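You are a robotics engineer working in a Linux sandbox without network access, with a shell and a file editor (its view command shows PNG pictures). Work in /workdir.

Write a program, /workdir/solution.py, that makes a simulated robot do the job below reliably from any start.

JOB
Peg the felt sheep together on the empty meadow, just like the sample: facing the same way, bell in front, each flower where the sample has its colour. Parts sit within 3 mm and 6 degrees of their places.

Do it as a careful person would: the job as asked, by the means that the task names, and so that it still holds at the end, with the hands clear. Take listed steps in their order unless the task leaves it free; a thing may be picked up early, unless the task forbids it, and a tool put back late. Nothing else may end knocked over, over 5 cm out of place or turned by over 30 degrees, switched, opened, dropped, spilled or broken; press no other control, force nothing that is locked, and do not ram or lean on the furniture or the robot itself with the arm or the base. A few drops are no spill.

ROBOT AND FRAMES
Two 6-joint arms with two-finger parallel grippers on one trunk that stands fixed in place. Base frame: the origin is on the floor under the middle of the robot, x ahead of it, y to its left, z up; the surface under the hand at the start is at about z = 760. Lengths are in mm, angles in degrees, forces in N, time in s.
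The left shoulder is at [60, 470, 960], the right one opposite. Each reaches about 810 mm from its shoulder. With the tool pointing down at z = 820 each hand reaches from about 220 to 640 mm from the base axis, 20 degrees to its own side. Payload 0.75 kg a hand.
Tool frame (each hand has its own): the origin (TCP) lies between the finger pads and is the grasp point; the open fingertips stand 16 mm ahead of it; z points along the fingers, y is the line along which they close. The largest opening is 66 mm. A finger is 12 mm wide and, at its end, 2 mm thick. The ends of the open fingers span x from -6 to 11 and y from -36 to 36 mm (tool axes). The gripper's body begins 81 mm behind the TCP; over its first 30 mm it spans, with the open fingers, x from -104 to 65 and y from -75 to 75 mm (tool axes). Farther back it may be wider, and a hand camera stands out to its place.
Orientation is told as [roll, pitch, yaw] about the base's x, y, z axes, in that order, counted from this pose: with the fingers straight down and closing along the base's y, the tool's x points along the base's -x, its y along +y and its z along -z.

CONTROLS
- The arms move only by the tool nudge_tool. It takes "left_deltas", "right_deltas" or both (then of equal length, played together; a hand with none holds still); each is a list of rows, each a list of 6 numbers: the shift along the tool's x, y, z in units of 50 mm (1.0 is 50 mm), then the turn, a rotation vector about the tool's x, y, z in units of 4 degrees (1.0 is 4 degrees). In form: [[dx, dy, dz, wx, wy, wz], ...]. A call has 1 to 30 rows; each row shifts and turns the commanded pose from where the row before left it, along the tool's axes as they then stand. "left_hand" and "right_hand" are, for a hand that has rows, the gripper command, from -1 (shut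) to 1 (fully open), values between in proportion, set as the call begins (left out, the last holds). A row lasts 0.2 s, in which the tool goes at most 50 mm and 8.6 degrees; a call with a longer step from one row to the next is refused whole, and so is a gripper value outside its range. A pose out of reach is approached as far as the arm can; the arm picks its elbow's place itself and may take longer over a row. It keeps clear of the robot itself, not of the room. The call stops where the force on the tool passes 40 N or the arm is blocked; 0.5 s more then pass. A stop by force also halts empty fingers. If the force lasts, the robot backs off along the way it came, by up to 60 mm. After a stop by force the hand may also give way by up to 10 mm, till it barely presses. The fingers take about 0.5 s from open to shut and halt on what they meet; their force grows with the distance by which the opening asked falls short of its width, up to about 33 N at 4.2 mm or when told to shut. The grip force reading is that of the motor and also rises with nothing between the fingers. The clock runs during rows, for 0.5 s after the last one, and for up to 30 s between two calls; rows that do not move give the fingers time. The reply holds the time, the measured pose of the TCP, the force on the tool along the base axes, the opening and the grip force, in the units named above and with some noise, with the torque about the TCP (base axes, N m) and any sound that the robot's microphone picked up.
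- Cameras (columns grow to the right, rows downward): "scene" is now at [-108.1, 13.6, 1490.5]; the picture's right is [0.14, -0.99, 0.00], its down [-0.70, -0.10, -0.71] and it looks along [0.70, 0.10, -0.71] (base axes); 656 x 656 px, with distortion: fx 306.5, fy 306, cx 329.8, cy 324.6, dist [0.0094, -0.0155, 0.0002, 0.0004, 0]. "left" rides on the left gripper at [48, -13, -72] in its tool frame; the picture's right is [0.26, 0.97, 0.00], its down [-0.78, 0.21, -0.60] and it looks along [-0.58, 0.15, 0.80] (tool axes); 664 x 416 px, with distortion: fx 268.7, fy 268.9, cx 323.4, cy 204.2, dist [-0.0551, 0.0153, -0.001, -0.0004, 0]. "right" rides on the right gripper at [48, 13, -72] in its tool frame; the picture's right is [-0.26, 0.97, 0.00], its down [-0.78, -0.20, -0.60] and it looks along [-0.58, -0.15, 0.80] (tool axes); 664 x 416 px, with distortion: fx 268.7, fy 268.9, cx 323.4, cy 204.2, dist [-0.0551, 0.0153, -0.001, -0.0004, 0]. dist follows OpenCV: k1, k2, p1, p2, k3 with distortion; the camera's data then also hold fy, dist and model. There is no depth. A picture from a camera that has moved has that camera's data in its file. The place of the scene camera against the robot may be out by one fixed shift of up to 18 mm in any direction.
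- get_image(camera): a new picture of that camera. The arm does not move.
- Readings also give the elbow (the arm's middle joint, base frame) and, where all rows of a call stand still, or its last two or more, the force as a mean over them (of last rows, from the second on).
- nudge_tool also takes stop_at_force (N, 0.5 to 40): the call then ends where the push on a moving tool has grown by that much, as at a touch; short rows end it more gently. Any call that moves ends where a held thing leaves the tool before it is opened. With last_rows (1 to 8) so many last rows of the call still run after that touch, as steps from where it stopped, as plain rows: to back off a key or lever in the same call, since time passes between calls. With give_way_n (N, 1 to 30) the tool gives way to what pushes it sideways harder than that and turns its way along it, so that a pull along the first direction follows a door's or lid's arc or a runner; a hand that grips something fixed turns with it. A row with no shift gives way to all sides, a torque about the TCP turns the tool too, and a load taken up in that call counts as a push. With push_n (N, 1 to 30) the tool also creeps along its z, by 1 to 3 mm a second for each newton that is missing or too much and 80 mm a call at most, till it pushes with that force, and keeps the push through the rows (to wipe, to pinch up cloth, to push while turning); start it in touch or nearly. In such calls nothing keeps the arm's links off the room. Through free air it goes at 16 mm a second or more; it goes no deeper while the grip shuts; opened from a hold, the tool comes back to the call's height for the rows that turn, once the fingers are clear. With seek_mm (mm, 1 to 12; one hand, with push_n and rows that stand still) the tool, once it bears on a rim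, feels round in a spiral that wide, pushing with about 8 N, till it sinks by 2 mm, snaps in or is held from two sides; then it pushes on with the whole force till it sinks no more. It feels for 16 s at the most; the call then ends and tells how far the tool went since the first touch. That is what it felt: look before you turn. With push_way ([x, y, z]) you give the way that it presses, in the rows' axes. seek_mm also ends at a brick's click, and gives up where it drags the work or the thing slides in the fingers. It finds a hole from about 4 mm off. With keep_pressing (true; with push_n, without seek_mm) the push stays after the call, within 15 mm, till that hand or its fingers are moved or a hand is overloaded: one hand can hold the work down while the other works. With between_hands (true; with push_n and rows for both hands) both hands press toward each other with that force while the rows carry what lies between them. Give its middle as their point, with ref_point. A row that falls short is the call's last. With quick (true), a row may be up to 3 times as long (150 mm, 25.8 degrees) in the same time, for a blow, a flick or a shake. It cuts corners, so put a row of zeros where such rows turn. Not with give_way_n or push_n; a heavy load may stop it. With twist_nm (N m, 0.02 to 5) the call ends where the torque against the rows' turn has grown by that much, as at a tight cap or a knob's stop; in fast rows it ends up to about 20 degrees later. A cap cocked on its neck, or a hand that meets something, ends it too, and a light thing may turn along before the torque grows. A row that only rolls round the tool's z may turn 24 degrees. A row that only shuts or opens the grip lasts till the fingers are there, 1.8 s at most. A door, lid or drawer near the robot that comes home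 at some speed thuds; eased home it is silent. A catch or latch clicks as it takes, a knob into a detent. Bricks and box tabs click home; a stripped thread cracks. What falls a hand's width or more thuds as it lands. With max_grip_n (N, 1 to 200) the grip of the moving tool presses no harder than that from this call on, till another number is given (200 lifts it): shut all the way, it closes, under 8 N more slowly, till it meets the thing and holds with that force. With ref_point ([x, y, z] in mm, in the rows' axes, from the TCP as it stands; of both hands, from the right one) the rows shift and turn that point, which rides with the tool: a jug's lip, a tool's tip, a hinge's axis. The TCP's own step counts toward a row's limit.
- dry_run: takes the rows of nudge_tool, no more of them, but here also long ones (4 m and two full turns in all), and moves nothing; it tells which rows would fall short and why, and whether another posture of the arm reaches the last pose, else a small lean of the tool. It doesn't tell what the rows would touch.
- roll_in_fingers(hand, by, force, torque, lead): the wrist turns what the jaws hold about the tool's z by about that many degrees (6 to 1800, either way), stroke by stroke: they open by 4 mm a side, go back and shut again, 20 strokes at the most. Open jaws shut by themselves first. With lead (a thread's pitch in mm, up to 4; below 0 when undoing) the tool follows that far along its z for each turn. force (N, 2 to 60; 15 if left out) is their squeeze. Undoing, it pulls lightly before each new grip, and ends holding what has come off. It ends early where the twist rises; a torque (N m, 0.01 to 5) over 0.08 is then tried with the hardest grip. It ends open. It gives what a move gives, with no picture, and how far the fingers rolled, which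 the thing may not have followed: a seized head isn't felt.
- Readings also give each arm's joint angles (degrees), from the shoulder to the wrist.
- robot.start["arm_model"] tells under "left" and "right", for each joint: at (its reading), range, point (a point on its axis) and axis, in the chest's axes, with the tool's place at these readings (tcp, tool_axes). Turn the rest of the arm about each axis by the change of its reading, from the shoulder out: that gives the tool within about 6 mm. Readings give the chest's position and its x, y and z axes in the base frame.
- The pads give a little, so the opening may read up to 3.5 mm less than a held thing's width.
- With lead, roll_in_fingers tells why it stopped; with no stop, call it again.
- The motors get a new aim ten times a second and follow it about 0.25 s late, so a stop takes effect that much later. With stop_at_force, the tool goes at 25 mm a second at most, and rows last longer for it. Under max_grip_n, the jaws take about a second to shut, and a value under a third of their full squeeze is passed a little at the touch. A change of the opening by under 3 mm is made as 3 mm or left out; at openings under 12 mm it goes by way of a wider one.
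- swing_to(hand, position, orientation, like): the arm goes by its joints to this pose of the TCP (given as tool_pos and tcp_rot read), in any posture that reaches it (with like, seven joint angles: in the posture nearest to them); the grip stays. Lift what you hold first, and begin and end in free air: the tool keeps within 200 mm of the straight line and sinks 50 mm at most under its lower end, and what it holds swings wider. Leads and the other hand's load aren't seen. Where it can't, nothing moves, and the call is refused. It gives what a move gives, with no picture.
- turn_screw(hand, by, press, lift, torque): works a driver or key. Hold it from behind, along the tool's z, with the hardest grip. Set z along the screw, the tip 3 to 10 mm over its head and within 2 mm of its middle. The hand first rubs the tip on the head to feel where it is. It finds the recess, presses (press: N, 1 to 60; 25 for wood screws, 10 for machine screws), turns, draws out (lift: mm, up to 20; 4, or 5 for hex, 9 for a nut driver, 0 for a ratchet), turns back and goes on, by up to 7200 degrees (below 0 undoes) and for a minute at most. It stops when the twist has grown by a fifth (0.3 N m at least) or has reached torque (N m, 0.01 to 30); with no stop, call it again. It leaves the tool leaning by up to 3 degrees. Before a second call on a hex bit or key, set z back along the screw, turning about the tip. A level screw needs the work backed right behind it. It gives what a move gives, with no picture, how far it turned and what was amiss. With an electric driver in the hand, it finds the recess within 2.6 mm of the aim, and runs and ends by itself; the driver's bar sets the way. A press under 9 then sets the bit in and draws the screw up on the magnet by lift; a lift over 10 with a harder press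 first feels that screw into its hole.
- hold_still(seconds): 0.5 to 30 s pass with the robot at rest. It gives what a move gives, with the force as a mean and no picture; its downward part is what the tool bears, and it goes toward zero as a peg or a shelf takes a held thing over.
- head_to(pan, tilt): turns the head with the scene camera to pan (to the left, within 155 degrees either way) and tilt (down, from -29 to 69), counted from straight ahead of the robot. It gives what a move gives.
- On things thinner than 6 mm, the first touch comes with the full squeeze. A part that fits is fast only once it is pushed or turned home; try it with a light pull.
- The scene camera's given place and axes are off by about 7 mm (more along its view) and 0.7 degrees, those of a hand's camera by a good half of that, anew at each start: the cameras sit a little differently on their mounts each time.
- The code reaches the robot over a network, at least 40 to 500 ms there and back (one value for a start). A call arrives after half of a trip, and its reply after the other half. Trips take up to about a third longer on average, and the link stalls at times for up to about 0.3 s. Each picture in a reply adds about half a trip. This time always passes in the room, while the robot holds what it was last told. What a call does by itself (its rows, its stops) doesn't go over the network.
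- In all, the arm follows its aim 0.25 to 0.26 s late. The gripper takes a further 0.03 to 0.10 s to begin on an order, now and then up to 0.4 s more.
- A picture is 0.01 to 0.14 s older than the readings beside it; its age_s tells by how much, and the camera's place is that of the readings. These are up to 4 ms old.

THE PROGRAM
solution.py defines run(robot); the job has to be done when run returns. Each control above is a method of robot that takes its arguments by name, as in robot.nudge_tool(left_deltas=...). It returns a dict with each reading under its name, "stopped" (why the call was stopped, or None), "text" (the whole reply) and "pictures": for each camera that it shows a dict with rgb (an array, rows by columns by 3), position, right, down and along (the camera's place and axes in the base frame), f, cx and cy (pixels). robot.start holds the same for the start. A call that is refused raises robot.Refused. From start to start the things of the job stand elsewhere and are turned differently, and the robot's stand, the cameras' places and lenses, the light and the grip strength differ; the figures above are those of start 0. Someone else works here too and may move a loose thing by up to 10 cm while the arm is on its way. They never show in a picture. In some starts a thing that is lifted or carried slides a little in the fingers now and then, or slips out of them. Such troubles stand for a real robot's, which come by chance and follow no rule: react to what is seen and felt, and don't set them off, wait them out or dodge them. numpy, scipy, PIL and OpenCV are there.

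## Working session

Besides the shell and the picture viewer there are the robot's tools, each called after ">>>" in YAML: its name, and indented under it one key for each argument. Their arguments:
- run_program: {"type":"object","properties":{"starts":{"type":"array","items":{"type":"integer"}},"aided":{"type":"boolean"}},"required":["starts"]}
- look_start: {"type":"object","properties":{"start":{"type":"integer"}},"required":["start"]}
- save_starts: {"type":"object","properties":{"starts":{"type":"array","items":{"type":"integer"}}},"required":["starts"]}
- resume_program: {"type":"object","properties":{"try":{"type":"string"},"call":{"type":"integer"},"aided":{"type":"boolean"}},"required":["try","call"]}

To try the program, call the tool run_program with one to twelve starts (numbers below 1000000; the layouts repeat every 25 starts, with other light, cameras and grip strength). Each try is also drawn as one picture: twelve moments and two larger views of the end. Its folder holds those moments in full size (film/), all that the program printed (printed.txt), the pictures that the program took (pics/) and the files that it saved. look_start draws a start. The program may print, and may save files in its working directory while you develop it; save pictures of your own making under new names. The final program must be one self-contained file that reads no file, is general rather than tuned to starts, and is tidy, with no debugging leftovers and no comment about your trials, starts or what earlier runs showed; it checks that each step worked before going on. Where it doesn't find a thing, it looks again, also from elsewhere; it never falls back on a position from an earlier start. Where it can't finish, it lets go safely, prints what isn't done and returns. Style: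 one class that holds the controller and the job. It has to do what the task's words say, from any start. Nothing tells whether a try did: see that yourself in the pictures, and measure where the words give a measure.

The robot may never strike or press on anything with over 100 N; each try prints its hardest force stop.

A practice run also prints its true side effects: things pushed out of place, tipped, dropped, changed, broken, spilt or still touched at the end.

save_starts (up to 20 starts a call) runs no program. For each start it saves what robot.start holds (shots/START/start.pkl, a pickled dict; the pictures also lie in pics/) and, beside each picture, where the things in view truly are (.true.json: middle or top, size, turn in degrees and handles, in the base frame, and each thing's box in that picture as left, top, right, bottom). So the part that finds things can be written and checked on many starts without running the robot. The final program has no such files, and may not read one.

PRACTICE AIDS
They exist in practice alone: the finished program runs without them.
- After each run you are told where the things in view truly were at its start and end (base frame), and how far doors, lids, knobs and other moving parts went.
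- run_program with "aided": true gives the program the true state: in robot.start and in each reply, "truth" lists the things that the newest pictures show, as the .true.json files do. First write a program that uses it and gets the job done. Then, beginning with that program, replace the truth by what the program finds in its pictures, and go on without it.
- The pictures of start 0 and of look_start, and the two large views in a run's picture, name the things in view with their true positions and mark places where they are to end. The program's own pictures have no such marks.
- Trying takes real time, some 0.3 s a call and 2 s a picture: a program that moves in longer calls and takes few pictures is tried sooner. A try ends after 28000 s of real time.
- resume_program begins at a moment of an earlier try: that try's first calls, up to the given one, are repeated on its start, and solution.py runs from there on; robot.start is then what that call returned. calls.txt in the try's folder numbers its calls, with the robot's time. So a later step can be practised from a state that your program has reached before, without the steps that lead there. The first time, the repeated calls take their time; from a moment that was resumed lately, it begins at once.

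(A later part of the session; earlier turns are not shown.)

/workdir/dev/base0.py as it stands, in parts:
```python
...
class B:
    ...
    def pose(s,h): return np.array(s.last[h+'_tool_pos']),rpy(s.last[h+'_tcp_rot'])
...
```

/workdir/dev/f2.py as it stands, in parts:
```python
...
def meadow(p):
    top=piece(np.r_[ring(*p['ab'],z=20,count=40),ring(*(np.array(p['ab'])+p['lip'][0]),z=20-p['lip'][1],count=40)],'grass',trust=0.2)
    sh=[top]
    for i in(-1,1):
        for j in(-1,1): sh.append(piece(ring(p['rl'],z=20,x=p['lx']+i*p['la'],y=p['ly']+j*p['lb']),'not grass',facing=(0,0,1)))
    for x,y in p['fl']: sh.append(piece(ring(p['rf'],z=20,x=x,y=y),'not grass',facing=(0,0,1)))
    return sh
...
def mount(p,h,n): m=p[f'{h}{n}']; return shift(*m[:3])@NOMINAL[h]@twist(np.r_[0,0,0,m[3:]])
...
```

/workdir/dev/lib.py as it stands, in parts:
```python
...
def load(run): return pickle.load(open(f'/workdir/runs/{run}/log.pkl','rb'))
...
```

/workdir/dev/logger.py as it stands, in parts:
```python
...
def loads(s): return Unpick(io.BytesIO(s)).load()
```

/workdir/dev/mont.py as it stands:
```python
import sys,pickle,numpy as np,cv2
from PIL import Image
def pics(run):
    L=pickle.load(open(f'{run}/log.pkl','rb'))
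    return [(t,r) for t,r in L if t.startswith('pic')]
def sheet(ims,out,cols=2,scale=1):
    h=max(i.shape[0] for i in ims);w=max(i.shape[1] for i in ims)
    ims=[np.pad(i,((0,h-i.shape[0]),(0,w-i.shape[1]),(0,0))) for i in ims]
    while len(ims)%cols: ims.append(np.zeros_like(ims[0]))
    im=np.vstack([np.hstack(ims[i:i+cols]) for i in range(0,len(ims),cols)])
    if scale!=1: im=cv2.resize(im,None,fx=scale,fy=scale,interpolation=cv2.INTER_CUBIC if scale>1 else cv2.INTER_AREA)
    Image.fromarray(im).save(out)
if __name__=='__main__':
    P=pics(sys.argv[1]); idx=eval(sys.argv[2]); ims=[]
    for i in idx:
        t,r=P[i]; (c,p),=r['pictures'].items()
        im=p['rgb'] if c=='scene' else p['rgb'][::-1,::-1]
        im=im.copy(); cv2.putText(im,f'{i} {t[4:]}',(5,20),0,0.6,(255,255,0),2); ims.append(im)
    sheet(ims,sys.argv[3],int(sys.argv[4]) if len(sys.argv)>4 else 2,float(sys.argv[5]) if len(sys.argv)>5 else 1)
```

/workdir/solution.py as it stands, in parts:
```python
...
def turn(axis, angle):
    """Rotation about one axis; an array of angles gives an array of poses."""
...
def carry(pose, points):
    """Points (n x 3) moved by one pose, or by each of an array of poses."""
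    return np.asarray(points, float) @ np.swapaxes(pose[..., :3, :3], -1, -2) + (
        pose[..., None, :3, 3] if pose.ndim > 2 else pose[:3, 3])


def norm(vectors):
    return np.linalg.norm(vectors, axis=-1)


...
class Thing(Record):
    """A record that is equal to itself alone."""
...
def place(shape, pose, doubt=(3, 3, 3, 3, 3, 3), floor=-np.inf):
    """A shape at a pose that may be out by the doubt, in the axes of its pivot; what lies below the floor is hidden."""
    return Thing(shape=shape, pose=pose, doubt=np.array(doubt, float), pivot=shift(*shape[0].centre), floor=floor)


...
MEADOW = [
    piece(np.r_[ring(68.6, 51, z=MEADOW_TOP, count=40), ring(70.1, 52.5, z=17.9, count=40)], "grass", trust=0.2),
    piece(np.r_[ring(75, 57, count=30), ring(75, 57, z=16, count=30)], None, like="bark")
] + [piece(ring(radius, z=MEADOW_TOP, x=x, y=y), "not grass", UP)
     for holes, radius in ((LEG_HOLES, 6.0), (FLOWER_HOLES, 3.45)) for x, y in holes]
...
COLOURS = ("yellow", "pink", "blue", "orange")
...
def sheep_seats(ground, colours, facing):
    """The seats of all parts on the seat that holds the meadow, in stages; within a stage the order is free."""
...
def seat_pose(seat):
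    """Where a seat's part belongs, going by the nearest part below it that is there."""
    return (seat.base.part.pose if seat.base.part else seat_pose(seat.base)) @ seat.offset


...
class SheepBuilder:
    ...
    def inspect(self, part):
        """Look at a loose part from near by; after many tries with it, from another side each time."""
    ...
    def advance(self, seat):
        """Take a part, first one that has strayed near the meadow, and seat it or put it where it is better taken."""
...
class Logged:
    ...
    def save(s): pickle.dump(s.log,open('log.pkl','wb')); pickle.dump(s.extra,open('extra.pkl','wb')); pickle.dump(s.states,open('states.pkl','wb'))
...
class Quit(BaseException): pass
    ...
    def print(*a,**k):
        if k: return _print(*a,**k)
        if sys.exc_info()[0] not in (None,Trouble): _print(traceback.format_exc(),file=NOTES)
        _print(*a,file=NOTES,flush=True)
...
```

```bash
cd /workdir && for i in $(seq 50); do grep -q "^END" /tmp/dry/14_0/notes.txt && ! pgrep -f dev/dry.py >/dev/null && break; sleep 3; done; grep -c DONE /tmp/dry/14_0/notes.txt; tail -2 /tmp/dry/14_0/notes.txt; cat src/*.py > solution.py; python -m py_compile solution.py; awk 'length>120' solution.py | wc -l; diff -r src /tmp/src_035; cat > /tmp/t_insp.py <<'EOF'
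exec(open('/workdir/dev/lib.py').read())
exec(open('/workdir/dev/logger.py').read())
S=dict(pickle.load(open(f'/workdir/runs/034_start127/states.pkl','rb')))
b=loads(S[807]);b.park=lambda h:None;b.look=lambda h:None;b.find_again=lambda v,p:None
p=[p for p in b.loose if p.kind=='tuft'][0]
b.travel=lambda h,pose:print(h,(carry(pose,b.arms[h].mount[:3,3])-p.pose[:3,3]).round())
for t in (0,4,8,12):
    b.seats[14].tries=t;b.inspect(p)
try: b.advance(b.seats[13])
except Trouble as e: print(e,b.misses)
EOF
python /tmp/t_insp.py; cp -r src /tmp/src_036; md5sum solution.py
```

```text
15
the sheep is finished
END 1007.7000000000752 117.86708092689514
0
diff -r src/f_survey.py /tmp/src_035/f_survey.py
168c168
<             if -10 < gap < 5 and not np.isfinite(floor):
---
>             if abs(gap) < 5 and not np.isfinite(floor):
195c195
<         """Look at a loose part from near by; after many tries with it, from another side each time."""
---
>         """Look at a loose part from near by."""
197,198c197
<         tries = sum(seat.tries for seat in self.seats if seat.kind == part.kind and not seat.part)
<         sights, side = middle + ring(14, z=3, count=6), turn("z", 35 * tries)[:3, 0] * 1.5 * (tries > 3)
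---
>         sights = middle + ring(14, z=3, count=6)
201c200
<             pose = self.viewpoint(hand, sights, 140, lambda back: 4 * np.abs(back[:, 2] - 0.8) - back @ side, [part])
---
>             pose = self.viewpoint(hand, sights, 140, lambda back: 4 * np.abs(back[:, 2] - 0.8), [part])
212c211
<         """How much a likeness at these points counts: less if far from the meadow or where nothing could be taken."""
---
>         """How much a likeness at these points counts: less if far from the meadow or where the fingers met nothing."""
diff -r src/h_job.py /tmp/src_035/h_job.py
342,343c342
<             self.misses += [carry(part.pose, KINDS[part.kind].middle) for part in parts if not any(
<                 np.isfinite(self.reach_cost(hand, part.pose @ GRASPS[part.kind].pose)).any() for hand in HANDS)]
---
>             self.misses += [carry(part.pose, KINDS[part.kind].middle) for part in parts]
346d344
<         as_planned = not way.part.upset
348c346
<             then = self.held_way(way.hand, seat, onward, way.detours)
---
>             part, then = way.part, self.held_way(way.hand, seat, onward, way.detours)
350d347
<             as_planned = way.detours or then.rest.seat is seat
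352,355c349,353
<                 self.loose.remove(way.part)
<                 seat.part = way.part
<         if as_planned:
<             self.failures.pop()
---
>                 self.loose.remove(part)
>                 seat.part = part
>             elif not way.detours:
>                 return
>         self.failures.pop()
left [ -1.  85. 134.]
left [-64.  62. 130.]
left [-78. -43. 130.]
left [ 22.  87. 130.]
no ear part is in reach [array([ 871.89, -115.61,  766.4 ])]
62edfa80af1c7269c138aef47167a3bb  solution.py
```

>>> run_program:
  starts: [213,214,215,216,217,218,219,220,221,222]
  aided: false

```text
start 213: the program ran to its end; ended at 1830 s after 757 calls; force stops 0; side effects: none; picture: runs/036_start213/film.png
truly, at the start (base frame, mm): green meadow base middle [550.0, -42.0, 770.0], turned -133.0 degrees; black sheep leg middle [460.0, 104.0, 792.0], turned -135.0 degrees; black sheep leg middle [489.0, 76.0, 792.0], turned -135.0 degrees; black sheep leg middle [433.0, 77.0, 792.0], turned -135.0 degrees; black sheep leg middle [462.0, 49.0, 792.0], turned -135.0 degrees; yellow felt flower middle [347.0, -9.0, 785.0], turned -135.0 degrees; pink felt flower middle [377.0, 21.0, 785.0], turned -135.0 degrees; blue felt flower middle [375.0, -37.0, 785.0], turned -135.0 degrees; orange felt flower middle [405.0, -8.0, 785.0], turned -135.0 degrees; woolly sheep body middle [529.0, -215.0, 796.0], turned -132.0 degrees; red bell collar middle [289.0, -30.0, 764.0], turned 42.0 degrees; black sheep head middle [396.0, -120.0, 777.0], turned -139.0 degrees; black sheep ear middle [621.0, 182.0, 764.0], turned -125.0 degrees; black sheep ear middle [565.0, 170.0, 764.0], turned -48.0 degrees; cream wool tuft middle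 [392.0, 107.0, 774.0], turned 14.0 degrees; cream wool tuft middle [608.0, 99.0, 774.0], turned 107.0 degrees
truly, at the end (base frame, mm): green meadow base middle [541.0, -37.0, 770.0], turned -136.0 degrees; black sheep leg middle [524.0, -58.0, 794.0], turned -60.0 degrees; black sheep leg middle [551.0, -31.0, 794.0], turned -168.0 degrees; black sheep leg middle [567.0, -47.0, 794.0], turned -150.0 degrees; yellow felt flower middle [572.0, 10.0, 787.0], turned -67.0 degrees; pink felt flower middle [534.0, 5.0, 787.0], turned 174.0 degrees; blue felt flower middle [504.0, -19.0, 787.0], turned 166.0 degrees; orange felt flower middle [490.0, -53.0, 787.0], turned -134.0 degrees; woolly sheep body middle [546.0, -52.0, 846.0], turned -136.0 degrees; red bell collar middle [569.0, -29.0, 861.0], turned -136.0 degrees; black sheep head middle [574.0, -25.0, 883.0], turned -135.0 degrees; black sheep ear middle [548.0, -19.0, 895.0], turned 44.0 degrees; black sheep ear middle [580.0, -50.0, 895.0], turned -133.0 degrees; cream wool tuft middle [522.0, -75.0, 856.0], turned -21.0 degrees; cream wool tuft middle [575.0, -24.0, 901.0], turned 75.0 degrees; walnut peg block middle [430.0, 46.0, 767.0], turned -136.0 degrees
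the collar part is not where it should be; looking again
the sheep is finished

start 214: the program ran to its end; ended at 1762 s after 712 calls; force stops 0; side effects: none; picture: runs/036_start214/film.png
truly, at the start (base frame, mm): green meadow base middle [403.0, 84.0, 770.0], turned -90.0 degrees; black sheep leg middle [252.0, -1.0, 792.0], turned -90.0 degrees; black sheep leg middle [292.0, -1.0, 792.0], turned -90.0 degrees; black sheep leg middle [252.0, -39.0, 792.0], turned -90.0 degrees; black sheep leg middle [292.0, -39.0, 792.0], turned -90.0 degrees; yellow felt flower middle [252.0, -161.0, 785.0], turned -90.0 degrees; pink felt flower middle [252.0, -119.0, 785.0], turned -90.0 degrees; blue felt flower middle [292.0, -161.0, 785.0], turned -90.0 degrees; orange felt flower middle [292.0, -119.0, 785.0], turned -90.0 degrees; woolly sheep body middle [516.0, -206.0, 796.0], turned -61.0 degrees; red bell collar middle [269.0, -226.0, 764.0], turned 12.0 degrees; black sheep head middle [406.0, -108.0, 777.0], turned 4.0 degrees; black sheep ear middle [290.0, 135.0, 764.0], turned -153.0 degrees; black sheep ear middle [424.0, -46.0, 764.0], turned -70.0 degrees; cream wool tuft middle [213.0, -194.0, 774.0], turned -11.0 degrees; cream wool tuft middle [372.0, -221.0, 774.0], turned 37.0 degrees
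truly, at the end (base frame, mm): green meadow base middle [404.0, 80.0, 770.0], turned -92.0 degrees; black sheep leg middle [429.0, 52.0, 794.0], turned -178.0 degrees; black sheep leg middle [406.0, 53.0, 794.0], turned -141.0 degrees; black sheep leg middle [429.0, 90.0, 794.0], turned -107.0 degrees; black sheep leg middle [407.0, 91.0, 794.0], turned -76.0 degrees; yellow felt flower middle [394.0, 134.0, 787.0], turned -152.0 degrees; pink felt flower middle [370.0, 105.0, 787.0], turned -153.0 degrees; blue felt flower middle [367.0, 68.0, 788.0], turned -150.0 degrees; orange felt flower middle [378.0, 33.0, 787.0], turned -91.0 degrees; woolly sheep body middle [418.0, 71.0, 846.0], turned -92.0 degrees; red bell collar middle [419.0, 103.0, 861.0], turned -92.0 degrees; black sheep head middle [420.0, 109.0, 883.0], turned -94.0 degrees; black sheep ear middle [397.0, 97.0, 895.0], turned 85.0 degrees; black sheep ear middle [441.0, 95.0, 895.0], turned -92.0 degrees; cream wool tuft middle [420.0, 110.0, 901.0], turned -107.0 degrees; cream wool tuft middle [416.0, 38.0, 856.0], turned 152.0 degrees
the sheep is finished

start 215: the program ran to its end; ended at 2795 s after 919 calls; force stops 0; side effects: none; picture: runs/036_start215/film.png
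truly, at the start (base frame, mm): green meadow base middle [521.0, -157.0, 770.0], turned -131.0 degrees; black sheep leg middle [496.0, 58.0, 792.0], turned -130.0 degrees; black sheep leg middle [527.0, 32.0, 792.0], turned -130.0 degrees; black sheep leg middle [471.0, 29.0, 792.0], turned -130.0 degrees; black sheep leg middle [502.0, 3.0, 792.0], turned -130.0 degrees; yellow felt flower middle [392.0, -64.0, 785.0], turned -130.0 degrees; pink felt flower middle [420.0, -32.0, 785.0], turned -130.0 degrees; blue felt flower middle [423.0, -90.0, 785.0], turned -130.0 degrees; orange felt flower middle [450.0, -58.0, 785.0], turned -130.0 degrees; woolly sheep body middle [484.0, -321.0, 796.0], turned 169.0 degrees; red bell collar middle [355.0, -260.0, 764.0], turned -57.0 degrees; black sheep head middle [400.0, -228.0, 777.0], turned -50.0 degrees; black sheep ear middle [336.0, -82.0, 764.0], turned -36.0 degrees; black sheep ear middle [593.0, -9.0, 764.0], turned 6.0 degrees; cream wool tuft middle [354.0, -167.0, 774.0], turned 174.0 degrees; cream wool tuft middle [458.0, 92.0, 774.0], turned -120.0 degrees
truly, at the end (base frame, mm): green meadow base middle [526.0, -150.0, 770.0], turned -132.0 degrees; black sheep leg middle [526.0, -187.0, 794.0], turned 149.0 degrees; black sheep leg middle [510.0, -172.0, 794.0], turned 153.0 degrees; black sheep leg middle [551.0, -158.0, 794.0], turned -164.0 degrees; black sheep leg middle [535.0, -144.0, 794.0], turned 154.0 degrees; yellow felt flower middle [552.0, -102.0, 787.0], turned 170.0 degrees; pink felt flower middle [515.0, -109.0, 787.0], turned 168.0 degrees; blue felt flower middle [487.0, -135.0, 787.0], turned 169.0 degrees; orange felt flower middle [475.0, -169.0, 787.0], turned 107.0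 degrees; woolly sheep body middle [530.0, -166.0, 846.0], turned -130.0 degrees; red bell collar middle [550.0, -141.0, 861.0], turned -130.0 degrees; black sheep head middle [555.0, -136.0, 883.0], turned -130.0 degrees; black sheep ear middle [564.0, -161.0, 895.0], turned -128.0 degrees; black sheep ear middle [529.0, -132.0, 895.0], turned 49.0 degrees; cream wool tuft middle [509.0, -191.0, 856.0], turned 62.0 degrees; cream wool tuft middle [556.0, -136.0, 901.0], turned -123.0 degrees
the fingers missed the ear part; looking again
no ear part is in reach; looking again
the fingers missed the ear part; looking again
the sheep is finished

start 216: the program ran to its end; ended at 1843 s after 729 calls; force stops 0; side effects: none; picture: runs/036_start216/film.png
truly, at the start (base frame, mm): green meadow base middle [555.0, -43.0, 770.0], turned -133.0 degrees; black sheep leg middle [460.0, 104.0, 792.0], turned -135.0 degrees; black sheep leg middle [489.0, 76.0, 792.0], turned -135.0 degrees; black sheep leg middle [433.0, 77.0, 792.0], turned -135.0 degrees; black sheep leg middle [462.0, 49.0, 792.0], turned -135.0 degrees; yellow felt flower middle [331.0, -21.0, 781.0], turned -68.0 degrees; pink felt flower middle [377.0, 21.0, 785.0], turned -135.0 degrees; blue felt flower middle [375.0, -37.0, 785.0], turned -135.0 degrees; orange felt flower middle [405.0, -8.0, 785.0], turned -135.0 degrees; woolly sheep body middle [468.0, -233.0, 796.0], turned -165.0 degrees; red bell collar middle [408.0, -153.0, 764.0], turned 163.0 degrees; black sheep head middle [592.0, -267.0, 777.0], turned 42.0 degrees; black sheep ear middle [611.0, 143.0, 764.0], turned -72.0 degrees; black sheep ear middle [425.0, 131.0, 764.0], turned -12.0 degrees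; cream wool tuft middle [467.0, -111.0, 774.0], turned -59.0 degrees; cream wool tuft middle [284.0, -60.0, 774.0], turned 134.0 degrees
truly, at the end (base frame, mm): green meadow base middle [550.0, -40.0, 770.0], turned -133.0 degrees; black sheep leg middle [534.0, -62.0, 794.0], turned 157.0 degrees; black sheep leg middle [550.0, -77.0, 794.0], turned 177.0 degrees; black sheep leg middle [560.0, -34.0, 794.0], turned -172.0 degrees; black sheep leg middle [576.0, -49.0, 794.0], turned -156.0 degrees; yellow felt flower middle [578.0, 8.0, 787.0], turned -14.0 degrees; pink felt flower middle [541.0, 1.0, 787.0], turned 168.0 degrees; blue felt flower middle [512.0, -25.0, 787.0], turned 168.0 degrees; orange felt flower middle [499.0, -59.0, 787.0], turned -133.0 degrees; woolly sheep body middle [555.0, -55.0, 846.0], turned -133.0 degrees; red bell collar middle [576.0, -32.0, 861.0], turned -133.0 degrees; black sheep head middle [580.0, -26.0, 883.0], turned -129.0 degrees; black sheep ear middle [590.0, -50.0, 895.0], turned -127.0 degrees; black sheep ear middle [555.0, -22.0, 895.0], turned 50.0 degrees; cream wool tuft middle [532.0, -79.0, 856.0], turned -28.0 degrees; cream wool tuft middle [581.0, -25.0, 901.0], turned 77.0 degrees
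the sheep is finished

start 217: the program ran to its end; ended at 2042 s after 739 calls; force stops 0; side effects: none; picture: runs/036_start217/film.png
truly, at the start (base frame, mm): green meadow base middle [426.0, -25.0, 770.0], turned -99.0 degrees; black sheep leg middle [259.0, 18.0, 792.0], turned -100.0 degrees; black sheep leg middle [299.0, 11.0, 792.0], turned -100.0 degrees; black sheep leg middle [253.0, -20.0, 792.0], turned -100.0 degrees; black sheep leg middle [292.0, -27.0, 792.0], turned -100.0 degrees; yellow felt flower middle [231.0, -140.0, 785.0], turned -100.0 degrees; pink felt flower middle [238.0, -98.0, 785.0], turned -100.0 degrees; blue felt flower middle [270.0, -147.0, 785.0], turned -100.0 degrees; orange felt flower middle [278.0, -106.0, 785.0], turned -100.0 degrees; woolly sheep body middle [471.0, -176.0, 796.0], turned -126.0 degrees; red bell collar middle [632.0, -158.0, 764.0], turned 122.0 degrees; black sheep head middle [301.0, -228.0, 777.0], turned 29.0 degrees; black sheep ear middle [338.0, 113.0, 764.0], turned 167.0 degrees; black sheep ear middle [225.0, -199.0, 764.0], turned 105.0 degrees; cream wool tuft middle [391.0, -177.0, 774.0], turned -82.0 degrees; cream wool tuft middle [415.0, 165.0, 774.0], turned 162.0 degrees
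truly, at the end (base frame, mm): green meadow base middle [426.0, -23.0, 770.0], turned -99.0 degrees; black sheep leg middle [430.0, -12.0, 794.0], turned 101.0 degrees; black sheep leg middle [425.0, -50.0, 794.0], turned -79.0 degrees; black sheep leg middle [452.0, -16.0, 794.0], turned 1.0 degrees; yellow felt flower middle [423.0, 33.0, 788.0], turned 144.0 degrees; pink felt flower middle [395.0, 7.0, 787.0], turned -39.0 degrees; blue felt flower middle [386.0, -31.0, 787.0], turned -38.0 degrees; orange felt flower middle [393.0, -67.0, 787.0], turned -160.0 degrees; woolly sheep body middle [438.0, -33.0, 846.0], turned -101.0 degrees; red bell collar middle [444.0, -1.0, 861.0], turned -101.0 degrees; black sheep head middle [446.0, 5.0, 883.0], turned -100.0 degrees; black sheep ear middle [465.0, -12.0, 895.0], turned -99.0 degrees; black sheep ear middle [421.0, -4.0, 895.0], turned 78.0 degrees; cream wool tuft middle [432.0, -65.0, 856.0], turned 31.0 degrees; cream wool tuft middle [446.0, 6.0, 901.0], turned 124.0 degrees; punch cap middle [539.0, 373.0, 775.0], turned -85.0 degrees
the body part is not where it should be; looking again
the sheep is finished

start 218: the program ran to its end; ended at 2222 s after 830 calls; force stops 0; side effects: none; picture: runs/036_start218/film.png
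truly, at the start (base frame, mm): green meadow base middle [492.0, 45.0, 770.0], turned -101.0 degrees; black sheep leg middle [302.0, 49.0, 792.0], turned -90.0 degrees; black sheep leg middle [342.0, 49.0, 792.0], turned -90.0 degrees; black sheep leg middle [302.0, 11.0, 792.0], turned -90.0 degrees; black sheep leg middle [342.0, 11.0, 792.0], turned -90.0 degrees; yellow felt flower middle [302.0, -111.0, 785.0], turned -90.0 degrees; pink felt flower middle [302.0, -69.0, 785.0], turned -90.0 degrees; blue felt flower middle [342.0, -111.0, 785.0], turned -90.0 degrees; orange felt flower middle [342.0, -69.0, 785.0], turned -90.0 degrees; woolly sheep body middle [449.0, -135.0, 796.0], turned -90.0 degrees; red bell collar middle [534.0, -116.0, 764.0], turned 15.0 degrees; black sheep head middle [455.0, 246.0, 777.0], turned 61.0 degrees; black sheep ear middle [390.0, 31.0, 764.0], turned -167.0 degrees; black sheep ear middle [283.0, 84.0, 773.0], turned -45.0 degrees; cream wool tuft middle [645.0, -131.0, 774.0], turned 91.0 degrees; cream wool tuft middle [389.0, -128.0, 774.0], turned -119.0 degrees
truly, at the end (base frame, mm): green meadow base middle [488.0, 44.0, 770.0], turned -101.0 degrees; black sheep leg middle [493.0, 55.0, 794.0], turned -40.0 degrees; black sheep leg middle [515.0, 51.0, 794.0], turned -129.0 degrees; yellow felt flower middle [486.0, 100.0, 787.0], turned -106.0 degrees; pink felt flower middle [458.0, 75.0, 787.0], turned -101.0 degrees; blue felt flower middle [448.0, 37.0, 787.0], turned -160.0 degrees; orange felt flower middle [454.0, 2.0, 787.0], turned -101.0 degrees; woolly sheep body middle [501.0, 34.0, 846.0], turned -101.0 degrees; red bell collar middle [507.0, 66.0, 861.0], turned -101.0 degrees; black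 sheep head middle [508.0, 72.0, 883.0], turned -101.0 degrees; black sheep ear middle [484.0, 63.0, 895.0], turned 78.0 degrees; black sheep ear middle [528.0, 55.0, 895.0], turned -99.0 degrees; cream wool tuft middle [509.0, 74.0, 901.0], turned 93.0 degrees; cream wool tuft middle [495.0, 2.0, 856.0], turned -8.0 degrees; punch cap middle [589.0, 423.0, 775.0], turned -85.0 degrees; wooden holder handle middle [613.0, 451.0, 773.0], turned -90.0 degrees
the ear part is not where it should be; looking again
the ear part slipped out of the fingers; looking again
the sheep is finished

start 219: the program ran to its end; ended at 1940 s after 761 calls; force stops 0; side effects: none; picture: runs/036_start219/film.png
truly, at the start (base frame, mm): green meadow base middle [537.0, -31.0, 770.0], turned -139.0 degrees; black sheep leg middle [463.0, 95.0, 792.0], turned -136.0 degrees; black sheep leg middle [491.0, 67.0, 792.0], turned -136.0 degrees; black sheep leg middle [436.0, 69.0, 792.0], turned -136.0 degrees; black sheep leg middle [464.0, 40.0, 792.0], turned -136.0 degrees; yellow felt flower middle [349.0, -17.0, 785.0], turned -136.0 degrees; pink felt flower middle [379.0, 13.0, 785.0], turned -136.0 degrees; blue felt flower middle [377.0, -45.0, 785.0], turned -136.0 degrees; orange felt flower middle [407.0, -16.0, 785.0], turned -136.0 degrees; woolly sheep body middle [591.0, -306.0, 796.0], turned 40.0 degrees; red bell collar middle [428.0, -118.0, 764.0], turned -129.0 degrees; black sheep head middle [518.0, -217.0, 777.0], turned -178.0 degrees; black sheep ear middle [558.0, 176.0, 764.0], turned 56.0 degrees; black sheep ear middle [611.0, 201.0, 764.0], turned 153.0 degrees; cream wool tuft middle [590.0, 78.0, 774.0], turned -13.0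 degrees; cream wool tuft middle [367.0, 71.0, 774.0], turned 61.0 degrees
truly, at the end (base frame, mm): green meadow base middle [535.0, -31.0, 770.0], turned -140.0 degrees; black sheep leg middle [515.0, -51.0, 794.0], turned 174.0 degrees; black sheep leg middle [544.0, -27.0, 794.0], turned 176.0 degrees; yellow felt flower middle [568.0, 13.0, 787.0], turned -74.0 degrees; pink felt flower middle [530.0, 11.0, 787.0], turned -140.0 degrees; blue felt flower middle [499.0, -11.0, 787.0], turned 162.0 degrees; orange felt flower middle [482.0, -43.0, 787.0], turned 159.0 degrees; woolly sheep body middle [537.0, -46.0, 846.0], turned -141.0 degrees; red bell collar middle [562.0, -26.0, 861.0], turned -140.0 degrees; black sheep head middle [566.0, -21.0, 883.0], turned -138.0 degrees; black sheep ear middle [572.0, -47.0, 895.0], turned -135.0 degrees; black sheep ear middle [542.0, -14.0, 895.0], turned 42.0 degrees; cream wool tuft middle [568.0, -20.0, 901.0], turned 0.0 degrees; cream wool tuft middle [511.0, -67.0, 857.0], turned 42.0 degrees; walnut peg block middle [432.0, 35.0, 767.0], turned -136.0 degrees
the sheep is finished

start 220: the program ran to its end; ended at 2274 s after 904 calls; force stops 0; side effects: none; picture: runs/036_start220/film.png
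truly, at the start (base frame, mm): green meadow base middle [576.0, -121.0, 770.0], turned 47.0 degrees; black sheep leg middle [494.0, 38.0, 792.0], turned -139.0 degrees; black sheep leg middle [520.0, 8.0, 792.0], turned -139.0 degrees; black sheep leg middle [465.0, 13.0, 792.0], turned -139.0 degrees; black sheep leg middle [491.0, -17.0, 792.0], turned -139.0 degrees; yellow felt flower middle [373.0, -67.0, 785.0], turned -139.0 degrees; pink felt flower middle [405.0, -39.0, 785.0], turned -139.0 degrees; blue felt flower middle [399.0, -97.0, 785.0], turned -139.0 degrees; orange felt flower middle [431.0, -70.0, 785.0], turned -139.0 degrees; woolly sheep body middle [576.0, -336.0, 796.0], turned -46.0 degrees; red bell collar middle [508.0, -261.0, 764.0], turned 104.0 degrees; black sheep head middle [393.0, -184.0, 777.0], turned -148.0 degrees; black sheep ear middle [430.0, 56.0, 764.0], turned 108.0 degrees; black sheep ear middle [578.0, 101.0, 764.0], turned -168.0 degrees; cream wool tuft middle [312.0, -86.0, 774.0], turned 128.0 degrees; cream wool tuft middle [361.0, -144.0, 774.0], turned 154.0 degrees
truly, at the end (base frame, mm): green meadow base middle [582.0, -112.0, 770.0], turned 48.0 degrees; black sheep leg middle [556.0, -104.0, 794.0], turned 156.0 degrees; black sheep leg middle [573.0, -119.0, 794.0], turned -177.0 degrees; black sheep leg middle [598.0, -90.0, 794.0], turned -147.0 degrees; black sheep leg middle [581.0, -76.0, 794.0], turned -147.0 degrees; yellow felt flower middle [555.0, -161.0, 787.0], turned 109.0 degrees; pink felt flower middle [592.0, -153.0, 787.0], turned 169.0 degrees; blue felt flower middle [619.0, -127.0, 787.0], turned 110.0 degrees; orange felt flower middle [633.0, -93.0, 787.0], turned 169.0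 degrees; woolly sheep body middle [577.0, -98.0, 846.0], turned 48.0 degrees; red bell collar middle [556.0, -121.0, 861.0], turned 48.0 degrees; black sheep head middle [551.0, -127.0, 883.0], turned 48.0 degrees; black sheep ear middle [544.0, -102.0, 895.0], turned 50.0 degrees; black sheep ear middle [577.0, -131.0, 895.0], turned -133.0 degrees; cream wool tuft middle [550.0, -128.0, 901.0], turned 52.0 degrees; cream wool tuft middle [600.0, -73.0, 856.0], turned -174.0 degrees
the sheep is finished

start 221: the program ran to its end; ended at 2492 s after 852 calls; force stops 0; side effects: none; picture: runs/036_start221/film.png
truly, at the start (base frame, mm): green meadow base middle [580.0, -86.0, 770.0], turned -147.0 degrees; black sheep leg middle [460.0, 33.0, 792.0], turned -135.0 degrees; black sheep leg middle [489.0, 5.0, 792.0], turned -135.0 degrees; black sheep leg middle [433.0, 6.0, 792.0], turned -135.0 degrees; black sheep leg middle [462.0, -22.0, 792.0], turned -135.0 degrees; yellow felt flower middle [347.0, -80.0, 785.0], turned -135.0 degrees; pink felt flower middle [377.0, -50.0, 785.0], turned -135.0 degrees; blue felt flower middle [375.0, -108.0, 785.0], turned -135.0 degrees; orange felt flower middle [405.0, -78.0, 785.0], turned -135.0 degrees; woolly sheep body middle [548.0, -312.0, 796.0], turned -47.0 degrees; red bell collar middle [459.0, -148.0, 764.0], turned -73.0 degrees; black sheep head middle [648.0, 47.0, 777.0], turned 140.0 degrees; black sheep ear middle [565.0, 166.0, 764.0], turned -178.0 degrees; black sheep ear middle [510.0, 127.0, 764.0], turned -34.0 degrees; cream wool tuft middle [509.0, -231.0, 774.0], turned -37.0 degrees; cream wool tuft middle [302.0, -113.0, 774.0], turned -106.0 degrees
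truly, at the end (base frame, mm): green meadow base middle [582.0, -82.0, 770.0], turned -149.0 degrees; black sheep leg middle [604.0, -98.0, 794.0], turned -104.0 degrees; black sheep leg middle [572.0, -118.0, 794.0], turned -103.0 degrees; black sheep leg middle [593.0, -79.0, 794.0], turned -117.0 degrees; black sheep leg middle [560.0, -99.0, 794.0], turned -134.0 degrees; yellow felt flower middle [622.0, -44.0, 787.0], turned -85.0 degrees; pink felt flower middle [584.0, -40.0, 787.0], turned 159.0 degrees; blue felt flower middle [550.0, -57.0, 787.0], turned 155.0 degrees; orange felt flower middle [528.0, -86.0, 787.0], turned 152.0 degrees; woolly sheep body middle [582.0, -99.0, 846.0], turned -147.0 degrees; red bell collar middle [609.0, -82.0, 861.0], turned -148.0 degrees; black sheep head middle [614.0, -78.0, 883.0], turned -146.0 degrees; black sheep ear middle [616.0, -104.0, 895.0], turned -144.0 degrees; black sheep ear middle [591.0, -67.0, 895.0], turned 33.0 degrees; cream wool tuft middle [554.0, -116.0, 856.0], turned 10.0 degrees; cream wool tuft middle [616.0, -77.0, 901.0], turned -78.0 degrees
the fingers missed the ear part; looking again
the fingers missed the tuft part; looking again
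the sheep is finished

start 222: the program ran to its end; ended at 2072 s after 819 calls; force stops 0; side effects: none; picture: runs/036_start222/film.png
truly, at the start (base frame, mm): green meadow base middle [574.0, -8.0, 770.0], turned -44.0 degrees; black sheep leg middle [460.0, 104.0, 792.0], turned -135.0 degrees; black sheep leg middle [489.0, 76.0, 792.0], turned -135.0 degrees; black sheep leg middle [433.0, 77.0, 792.0], turned -135.0 degrees; black sheep leg middle [462.0, 49.0, 792.0], turned -135.0 degrees; yellow felt flower middle [347.0, -9.0, 785.0], turned -135.0 degrees; pink felt flower middle [377.0, 21.0, 785.0], turned -135.0 degrees; blue felt flower middle [375.0, -37.0, 785.0], turned -135.0 degrees; orange felt flower middle [405.0, -8.0, 785.0], turned -135.0 degrees; woolly sheep body middle [513.0, -243.0, 796.0], turned 16.0 degrees; red bell collar middle [458.0, -166.0, 764.0], turned -47.0 degrees; black sheep head middle [458.0, -57.0, 777.0], turned -166.0 degrees; black sheep ear middle [319.0, -62.0, 764.0], turned 142.0 degrees; black sheep ear middle [456.0, 167.0, 764.0], turned 6.0 degrees; cream wool tuft middle [553.0, -121.0, 774.0], turned -82.0 degrees; cream wool tuft middle [486.0, -129.0, 774.0], turned 34.0 degrees
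truly, at the end (base frame, mm): green meadow base middle [571.0, -5.0, 770.0], turned -44.0 degrees; black sheep leg middle [581.0, 21.0, 794.0], turned -60.0 degrees; black sheep leg middle [608.0, -6.0, 794.0], turned -179.0 degrees; yellow felt flower middle [524.0, 24.0, 787.0], turned -165.0 degrees; pink felt flower middle [529.0, -13.0, 787.0], turned -164.0 degrees; blue felt flower middle [554.0, -42.0, 787.0], turned -100.0 degrees; orange felt flower middle [587.0, -57.0, 787.0], turned 139.0 degrees; woolly sheep body middle [586.0, -1.0, 846.0], turned -45.0 degrees; red bell collar middle [564.0, 21.0, 861.0], turned -45.0 degrees; black sheep head middle [559.0, 26.0, 883.0], turned -46.0 degrees; black sheep ear middle [585.0, 32.0, 895.0], turned -44.0 degrees; black sheep ear middle [552.0, 1.0, 895.0], turned 133.0 degrees; cream wool tuft middle [610.0, -26.0, 856.0], turned -30.0 degrees; cream wool tuft middle [558.0, 27.0, 901.0], turned 157.0 degrees; walnut peg block middle [430.0, 46.0, 767.0], turned -135.0 degrees
the tuft part is not where it should be; looking again
the sheep is finished
```

```bash
cd /workdir && cat > /tmp/meas.py <<'EOF'
exec(open('/workdir/dev/lib.py').read())
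# start: meadow(x,y,yaw) | legs | yellow pink blue orange | body collar head (x,y,yaw) | ears | tail, topknot
D={
213:((541,-37,-136),[(524,-58),(551,-31),(567,-47)],[(572,10),(534,5),(504,-19),(490,-53)],[(546,-52,-136),(569,-29,-136),(574,-25,-135)],[(548,-19,44),(580,-50,-133)],[(522,-75),(575,-24)]),
214:((404,80,-92),[(429,52),(406,53),(429,90),(407,91)],[(394,134),(370,105),(367,68),(378,33)],[(418,71,-92),(419,103,-92),(420,109,-94)],[(397,97,85),(441,95,-92)],[(416,38),(420,110)]),
215:((526,-150,-132),[(526,-187),(510,-172),(551,-158),(535,-144)],[(552,-102),(515,-109),(487,-135),(475,-169)],[(530,-166,-130),(550,-141,-130),(555,-136,-130)],[(529,-132,49),(564,-161,-128)],[(509,-191),(556,-136)]),
216:((550,-40,-133),[(534,-62),(550,-77),(560,-34),(576,-49)],[(578,8),(541,1),(512,-25),(499,-59)],[(555,-55,-133),(576,-32,-133),(580,-26,-129)],[(555,-22,50),(590,-50,-127)],[(532,-79),(581,-25)]),
217:((426,-23,-99),[(430,-12),(425,-50),(452,-16)],[(423,33),(395,7),(386,-31),(393,-67)],[(438,-33,-101),(444,-1,-101),(446,5,-100)],[(421,-4,78),(465,-12,-99)],[(432,-65),(446,6)]),
218:((488,44,-101),[(493,55),(515,51)],[(486,100),(458,75),(448,37),(454,2)],[(501,34,-101),(507,66,-101),(508,72,-101)],[(484,63,78),(528,55,-99)],[(495,2),(509,74)]),
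219:((535,-31,-140),[(515,-51),(544,-27)],[(568,13),(530,11),(499,-11),(482,-43)],[(537,-46,-141),(562,-26,-140),(566,-21,-138)],[(542,-14,42),(572,-47,-135)],[(511,-67),(568,-20)]),
220:((582,-112,48),[(556,-104),(573,-119),(598,-90),(581,-76)],[(555,-161),(592,-153),(619,-127),(633,-93)],[(577,-98,48),(556,-121,48),(551,-127,48)],[(577,-131,-133),(544,-102,50)],[(600,-73),(550,-128)]),
221:((582,-82,-149),[(604,-98),(572,-118),(593,-79),(560,-99)],[(622,-44),(584,-40),(550,-57),(528,-86)],[(582,-99,-147),(609,-82,-148),(614,-78,-146)],[(591,-67,33),(616,-104,-144)],[(554,-116),(616,-77)]),
222:((571,-5,-44),[(581,21),(608,-6)],[(524,24),(529,-13),(554,-42),(587,-57)],[(586,-1,-45),(564,21,-45),(559,26,-46)],[(552,1,133),(585,32,-44)],[(610,-26),(558,27)])}
rel={};yaws={}
for s,(m,legs,fl,mid,ears,tufts) in D.items():
    R=turn('z',-m[2])[:2,:2];f=lambda P:np.array([R@(np.array(p[:2])-m[:2]) for p in P])
    rel[s]=f(fl+mid+ears+tufts);yaws[s]=[(p[2]-m[2]+90)%180-90 for p in mid+ears];D[s]=f(legs)
g=Thing(part=place(MEADOW,np.eye(4)))
for facing in (0,180):
    print(facing,[(x.kind,seat_pose(x)[:2,3].round(1).tolist()) for x in sum(sheep_seats(g,list(COLOURS),facing),[])])
mean=np.median(list(rel.values()),0);print(mean.round(1).tolist())
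for s in rel: print(s,'off',norm(rel[s]-mean).round(1),'yaw',yaws[s],'legs',D[s].round().tolist())
EOF
python /tmp/meas.py; ls runs/036_start216/film; python - <<'EOF'
import glob,numpy as np,cv2
from PIL import Image
T=[]
for s in range(213,223):
    F=sorted(glob.glob(f'/workdir/runs/036_start{s}/pics/*_right.png'),key=lambda f:int(f.split('/')[-1].split('_')[0]))
    im=np.array(Image.open(F[-3]))[::-1,::-1,:3]
    im=cv2.resize(im,(531,333),interpolation=cv2.INTER_AREA).copy();cv2.putText(im,str(s),(5,22),0,0.8,(255,0,0),2);T.append(im)
T+=[T[0]*0]*2
Image.fromarray(np.vstack([np.hstack(T[i:i+3]) for i in range(0,12,3)])).save('/workdir/v_a.png')
EOF
md5sum solution.py runs/036_start213/solution.py
```

```text
0 [('leg', [-11.0, 3.0]), ('leg', [-11.0, 25.0]), ('leg', [27.0, 3.0]), ('leg', [27.0, 25.0]), ('yellow', [-54.0, -12.0]), ('pink', [-24.0, -35.0]), ('blue', [14.0, -38.0]), ('orange', [48.0, -25.0]), ('body', [8.0, 14.0]), ('tuft', [40.5, 14.0]), ('collar', [-19.6, 14.0]), ('head', [-29.6, 14.0]), ('ear', [-16.7, 23.6]), ('ear', [-16.7, 4.4]), ('tuft', [-31.6, 14.0])]
180 [('leg', [-11.0, 3.0]), ('leg', [-11.0, 25.0]), ('leg', [27.0, 3.0]), ('leg', [27.0, 25.0]), ('yellow', [-54.0, -12.0]), ('pink', [-24.0, -35.0]), ('blue', [14.0, -38.0]), ('orange', [48.0, -25.0]), ('body', [8.0, 14.0]), ('tuft', [-24.5, 14.0]), ('collar', [35.6, 14.0]), ('head', [45.6, 14.0]), ('ear', [32.7, 4.4]), ('ear', [32.7, 23.6]), ('tuft', [47.6, 14.0])]
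[[-54.1, -12.3], [-23.8, -35.0], [14.3, -38.1], [48.2, -25.0], [8.0, 13.8], [-23.7, 13.8], [-30.4, 13.5], [-17.1, -8.4], [-17.9, 36.4], [41.3, 13.4], [-31.9, 13.6]]
213 off [0.9 0.3 0.6 1.2 1.3 2.  1.8 0.5 1.1 1.4 1.7] yaw [0, 0, 1, 0, 3] legs [[27.0, 3.0], [-11.0, 3.0], [-12.0, 25.0]]
214 off [0.6 0.2 1.9 0.8 0.7 0.5 1.7 0.9 1.6 0.3 1.9] yaw [0, 0, -2, -3, 0] legs [[27.0, 26.0], [27.0, 3.0], [-11.0, 25.0], [-11.0, 3.0]]
215 off [1.1 0.9 1.1 0.2 1.2 2.2 1.5 2.2 1.  1.5 1.6] yaw [2, 2, 2, 1, 4] legs [[27.0, 25.0], [27.0, 3.0], [-11.0, 24.0], [-10.0, 3.0]]
216 off [0.1 0.5 0.6 0.8 0.5 0.3 1.1 0.6 2.1 0.5 1.2] yaw [0, 0, 4, 3, 6] legs [[27.0, 3.0], [27.0, 25.0], [-11.0, 3.0], [-11.0, 25.0]]
217 off [0.9 1.  0.2 0.8 0.4 1.  1.9 1.  1.  1.2 1.6] yaw [-2, -2, -1, -3, 0] legs [[-11.0, 2.0], [27.0, 3.0], [-11.0, 25.0]]
218 off [0.6 0.9 0.3 0.6 1.1 1.6 1.2 1.1 1.  2.  2. ] yaw [0, 0, 0, -1, 2] legs [[-12.0, 3.0], [-12.0, 25.0]]
219 off [0.6 0.8 0.5 0.2 1.  0.3 1.3 0.8 0.4 1.3 0.9] yaw [-1, 0, 2, 2, 5] legs [[28.0, 2.0], [-9.0, 3.0]]
220 off [0.6 0.2 0.9 0.2 1.2 0.6 1.5 0.7 1.4 0.8 1.5] yaw [0, 0, 0, -1, 2] legs [[-11.0, 25.0], [-11.0, 2.0], [27.0, 3.0], [26.0, 25.0]]
221 off [0.4 0.5 0.3 0.7 1.1 0.6 1.1 1.7 0.1 1.3 0.4] yaw [2, 1, 3, 2, 5] legs [[-11.0, 25.0], [27.0, 26.0], [-11.0, 3.0], [28.0, 3.0]]
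222 off [0.5 0.8 0.9 1.4 0.5 0.6 0.5 0.9 2.3 2.  0.5] yaw [-1, -1, -2, -3, 0] legs [[-11.0, 26.0], [27.0, 25.0]]
00_0s.png
01_50s.png
02_96s.png
03_186s.png
04_271s.png
05_422s.png
06_586s.png
07_868s.png
08_1030s.png
09_1275s.png
10_1534s.png
11_1843s.png
62edfa80af1c7269c138aef47167a3bb  solution.py
62edfa80af1c7269c138aef47167a3bb  runs/036_start213/solution.py
```

View /workdir/v_a.png

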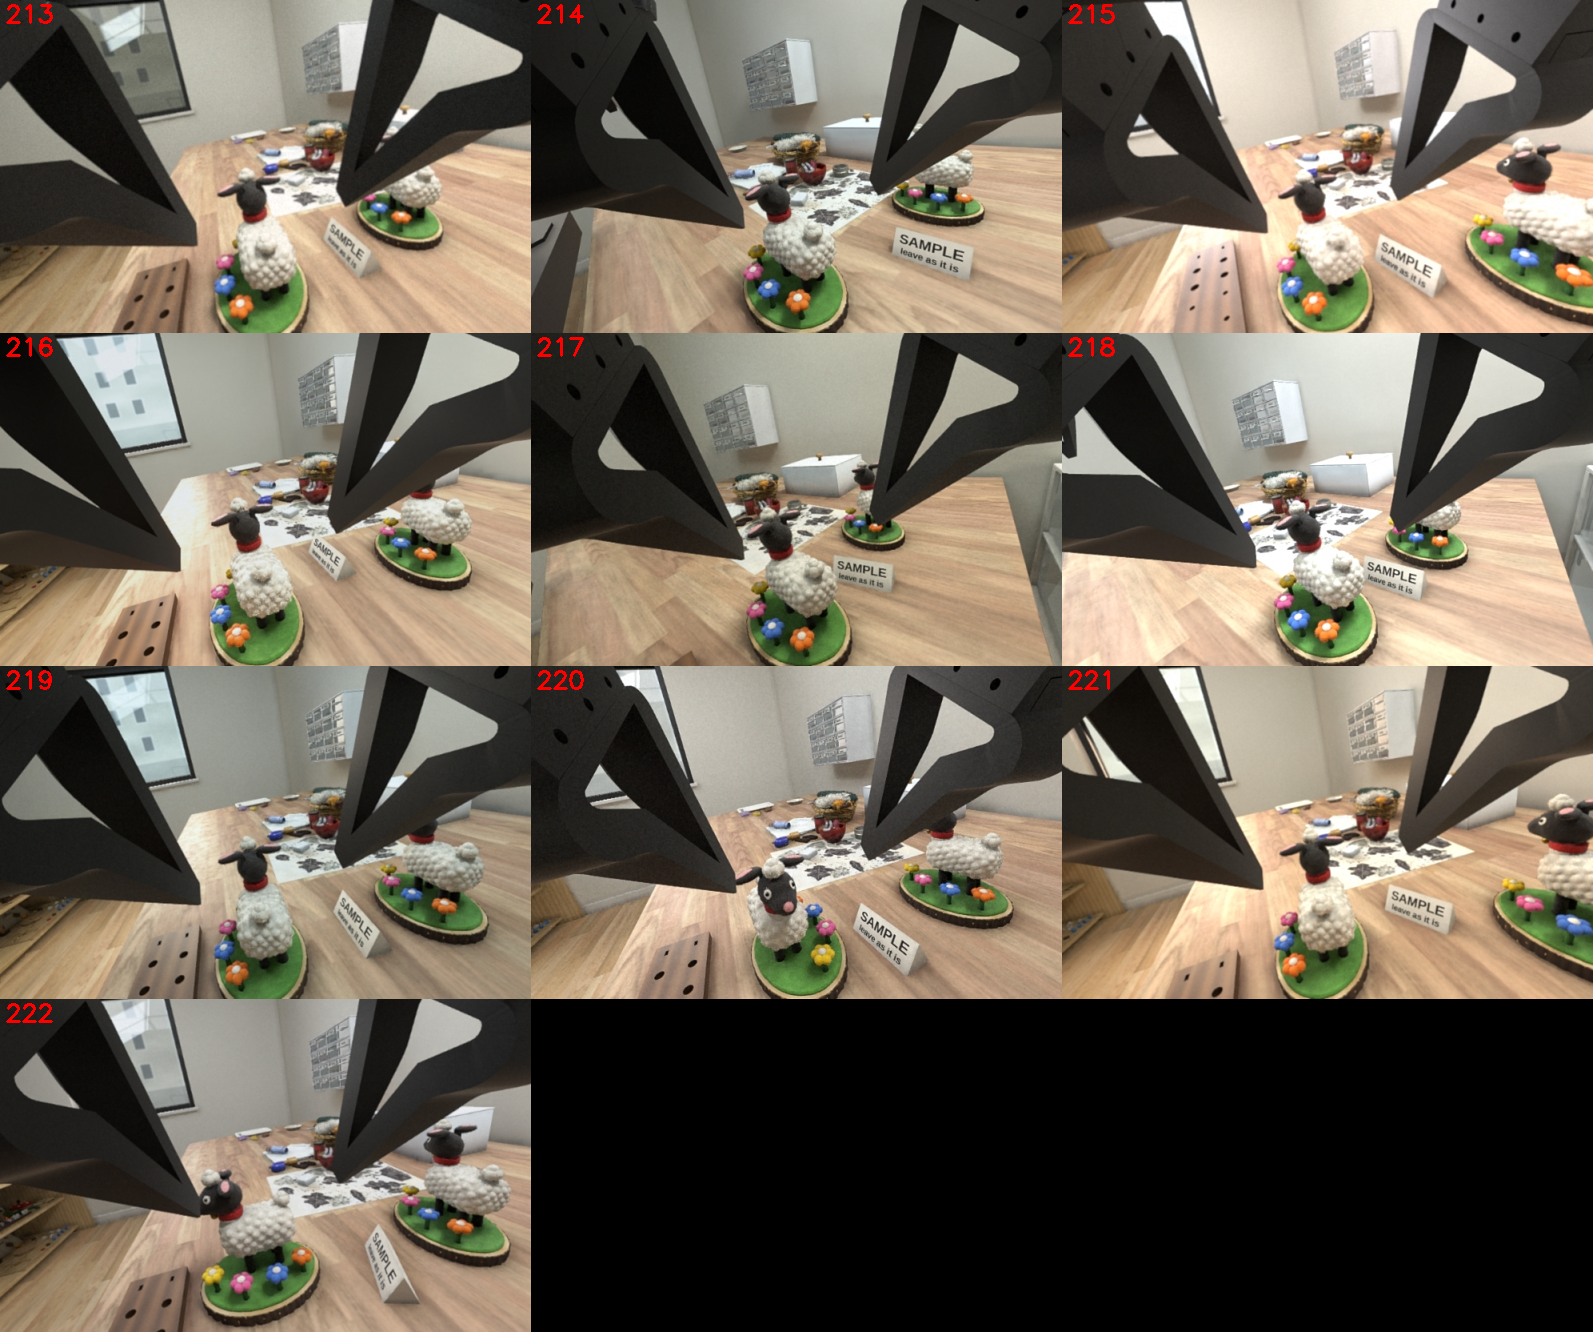

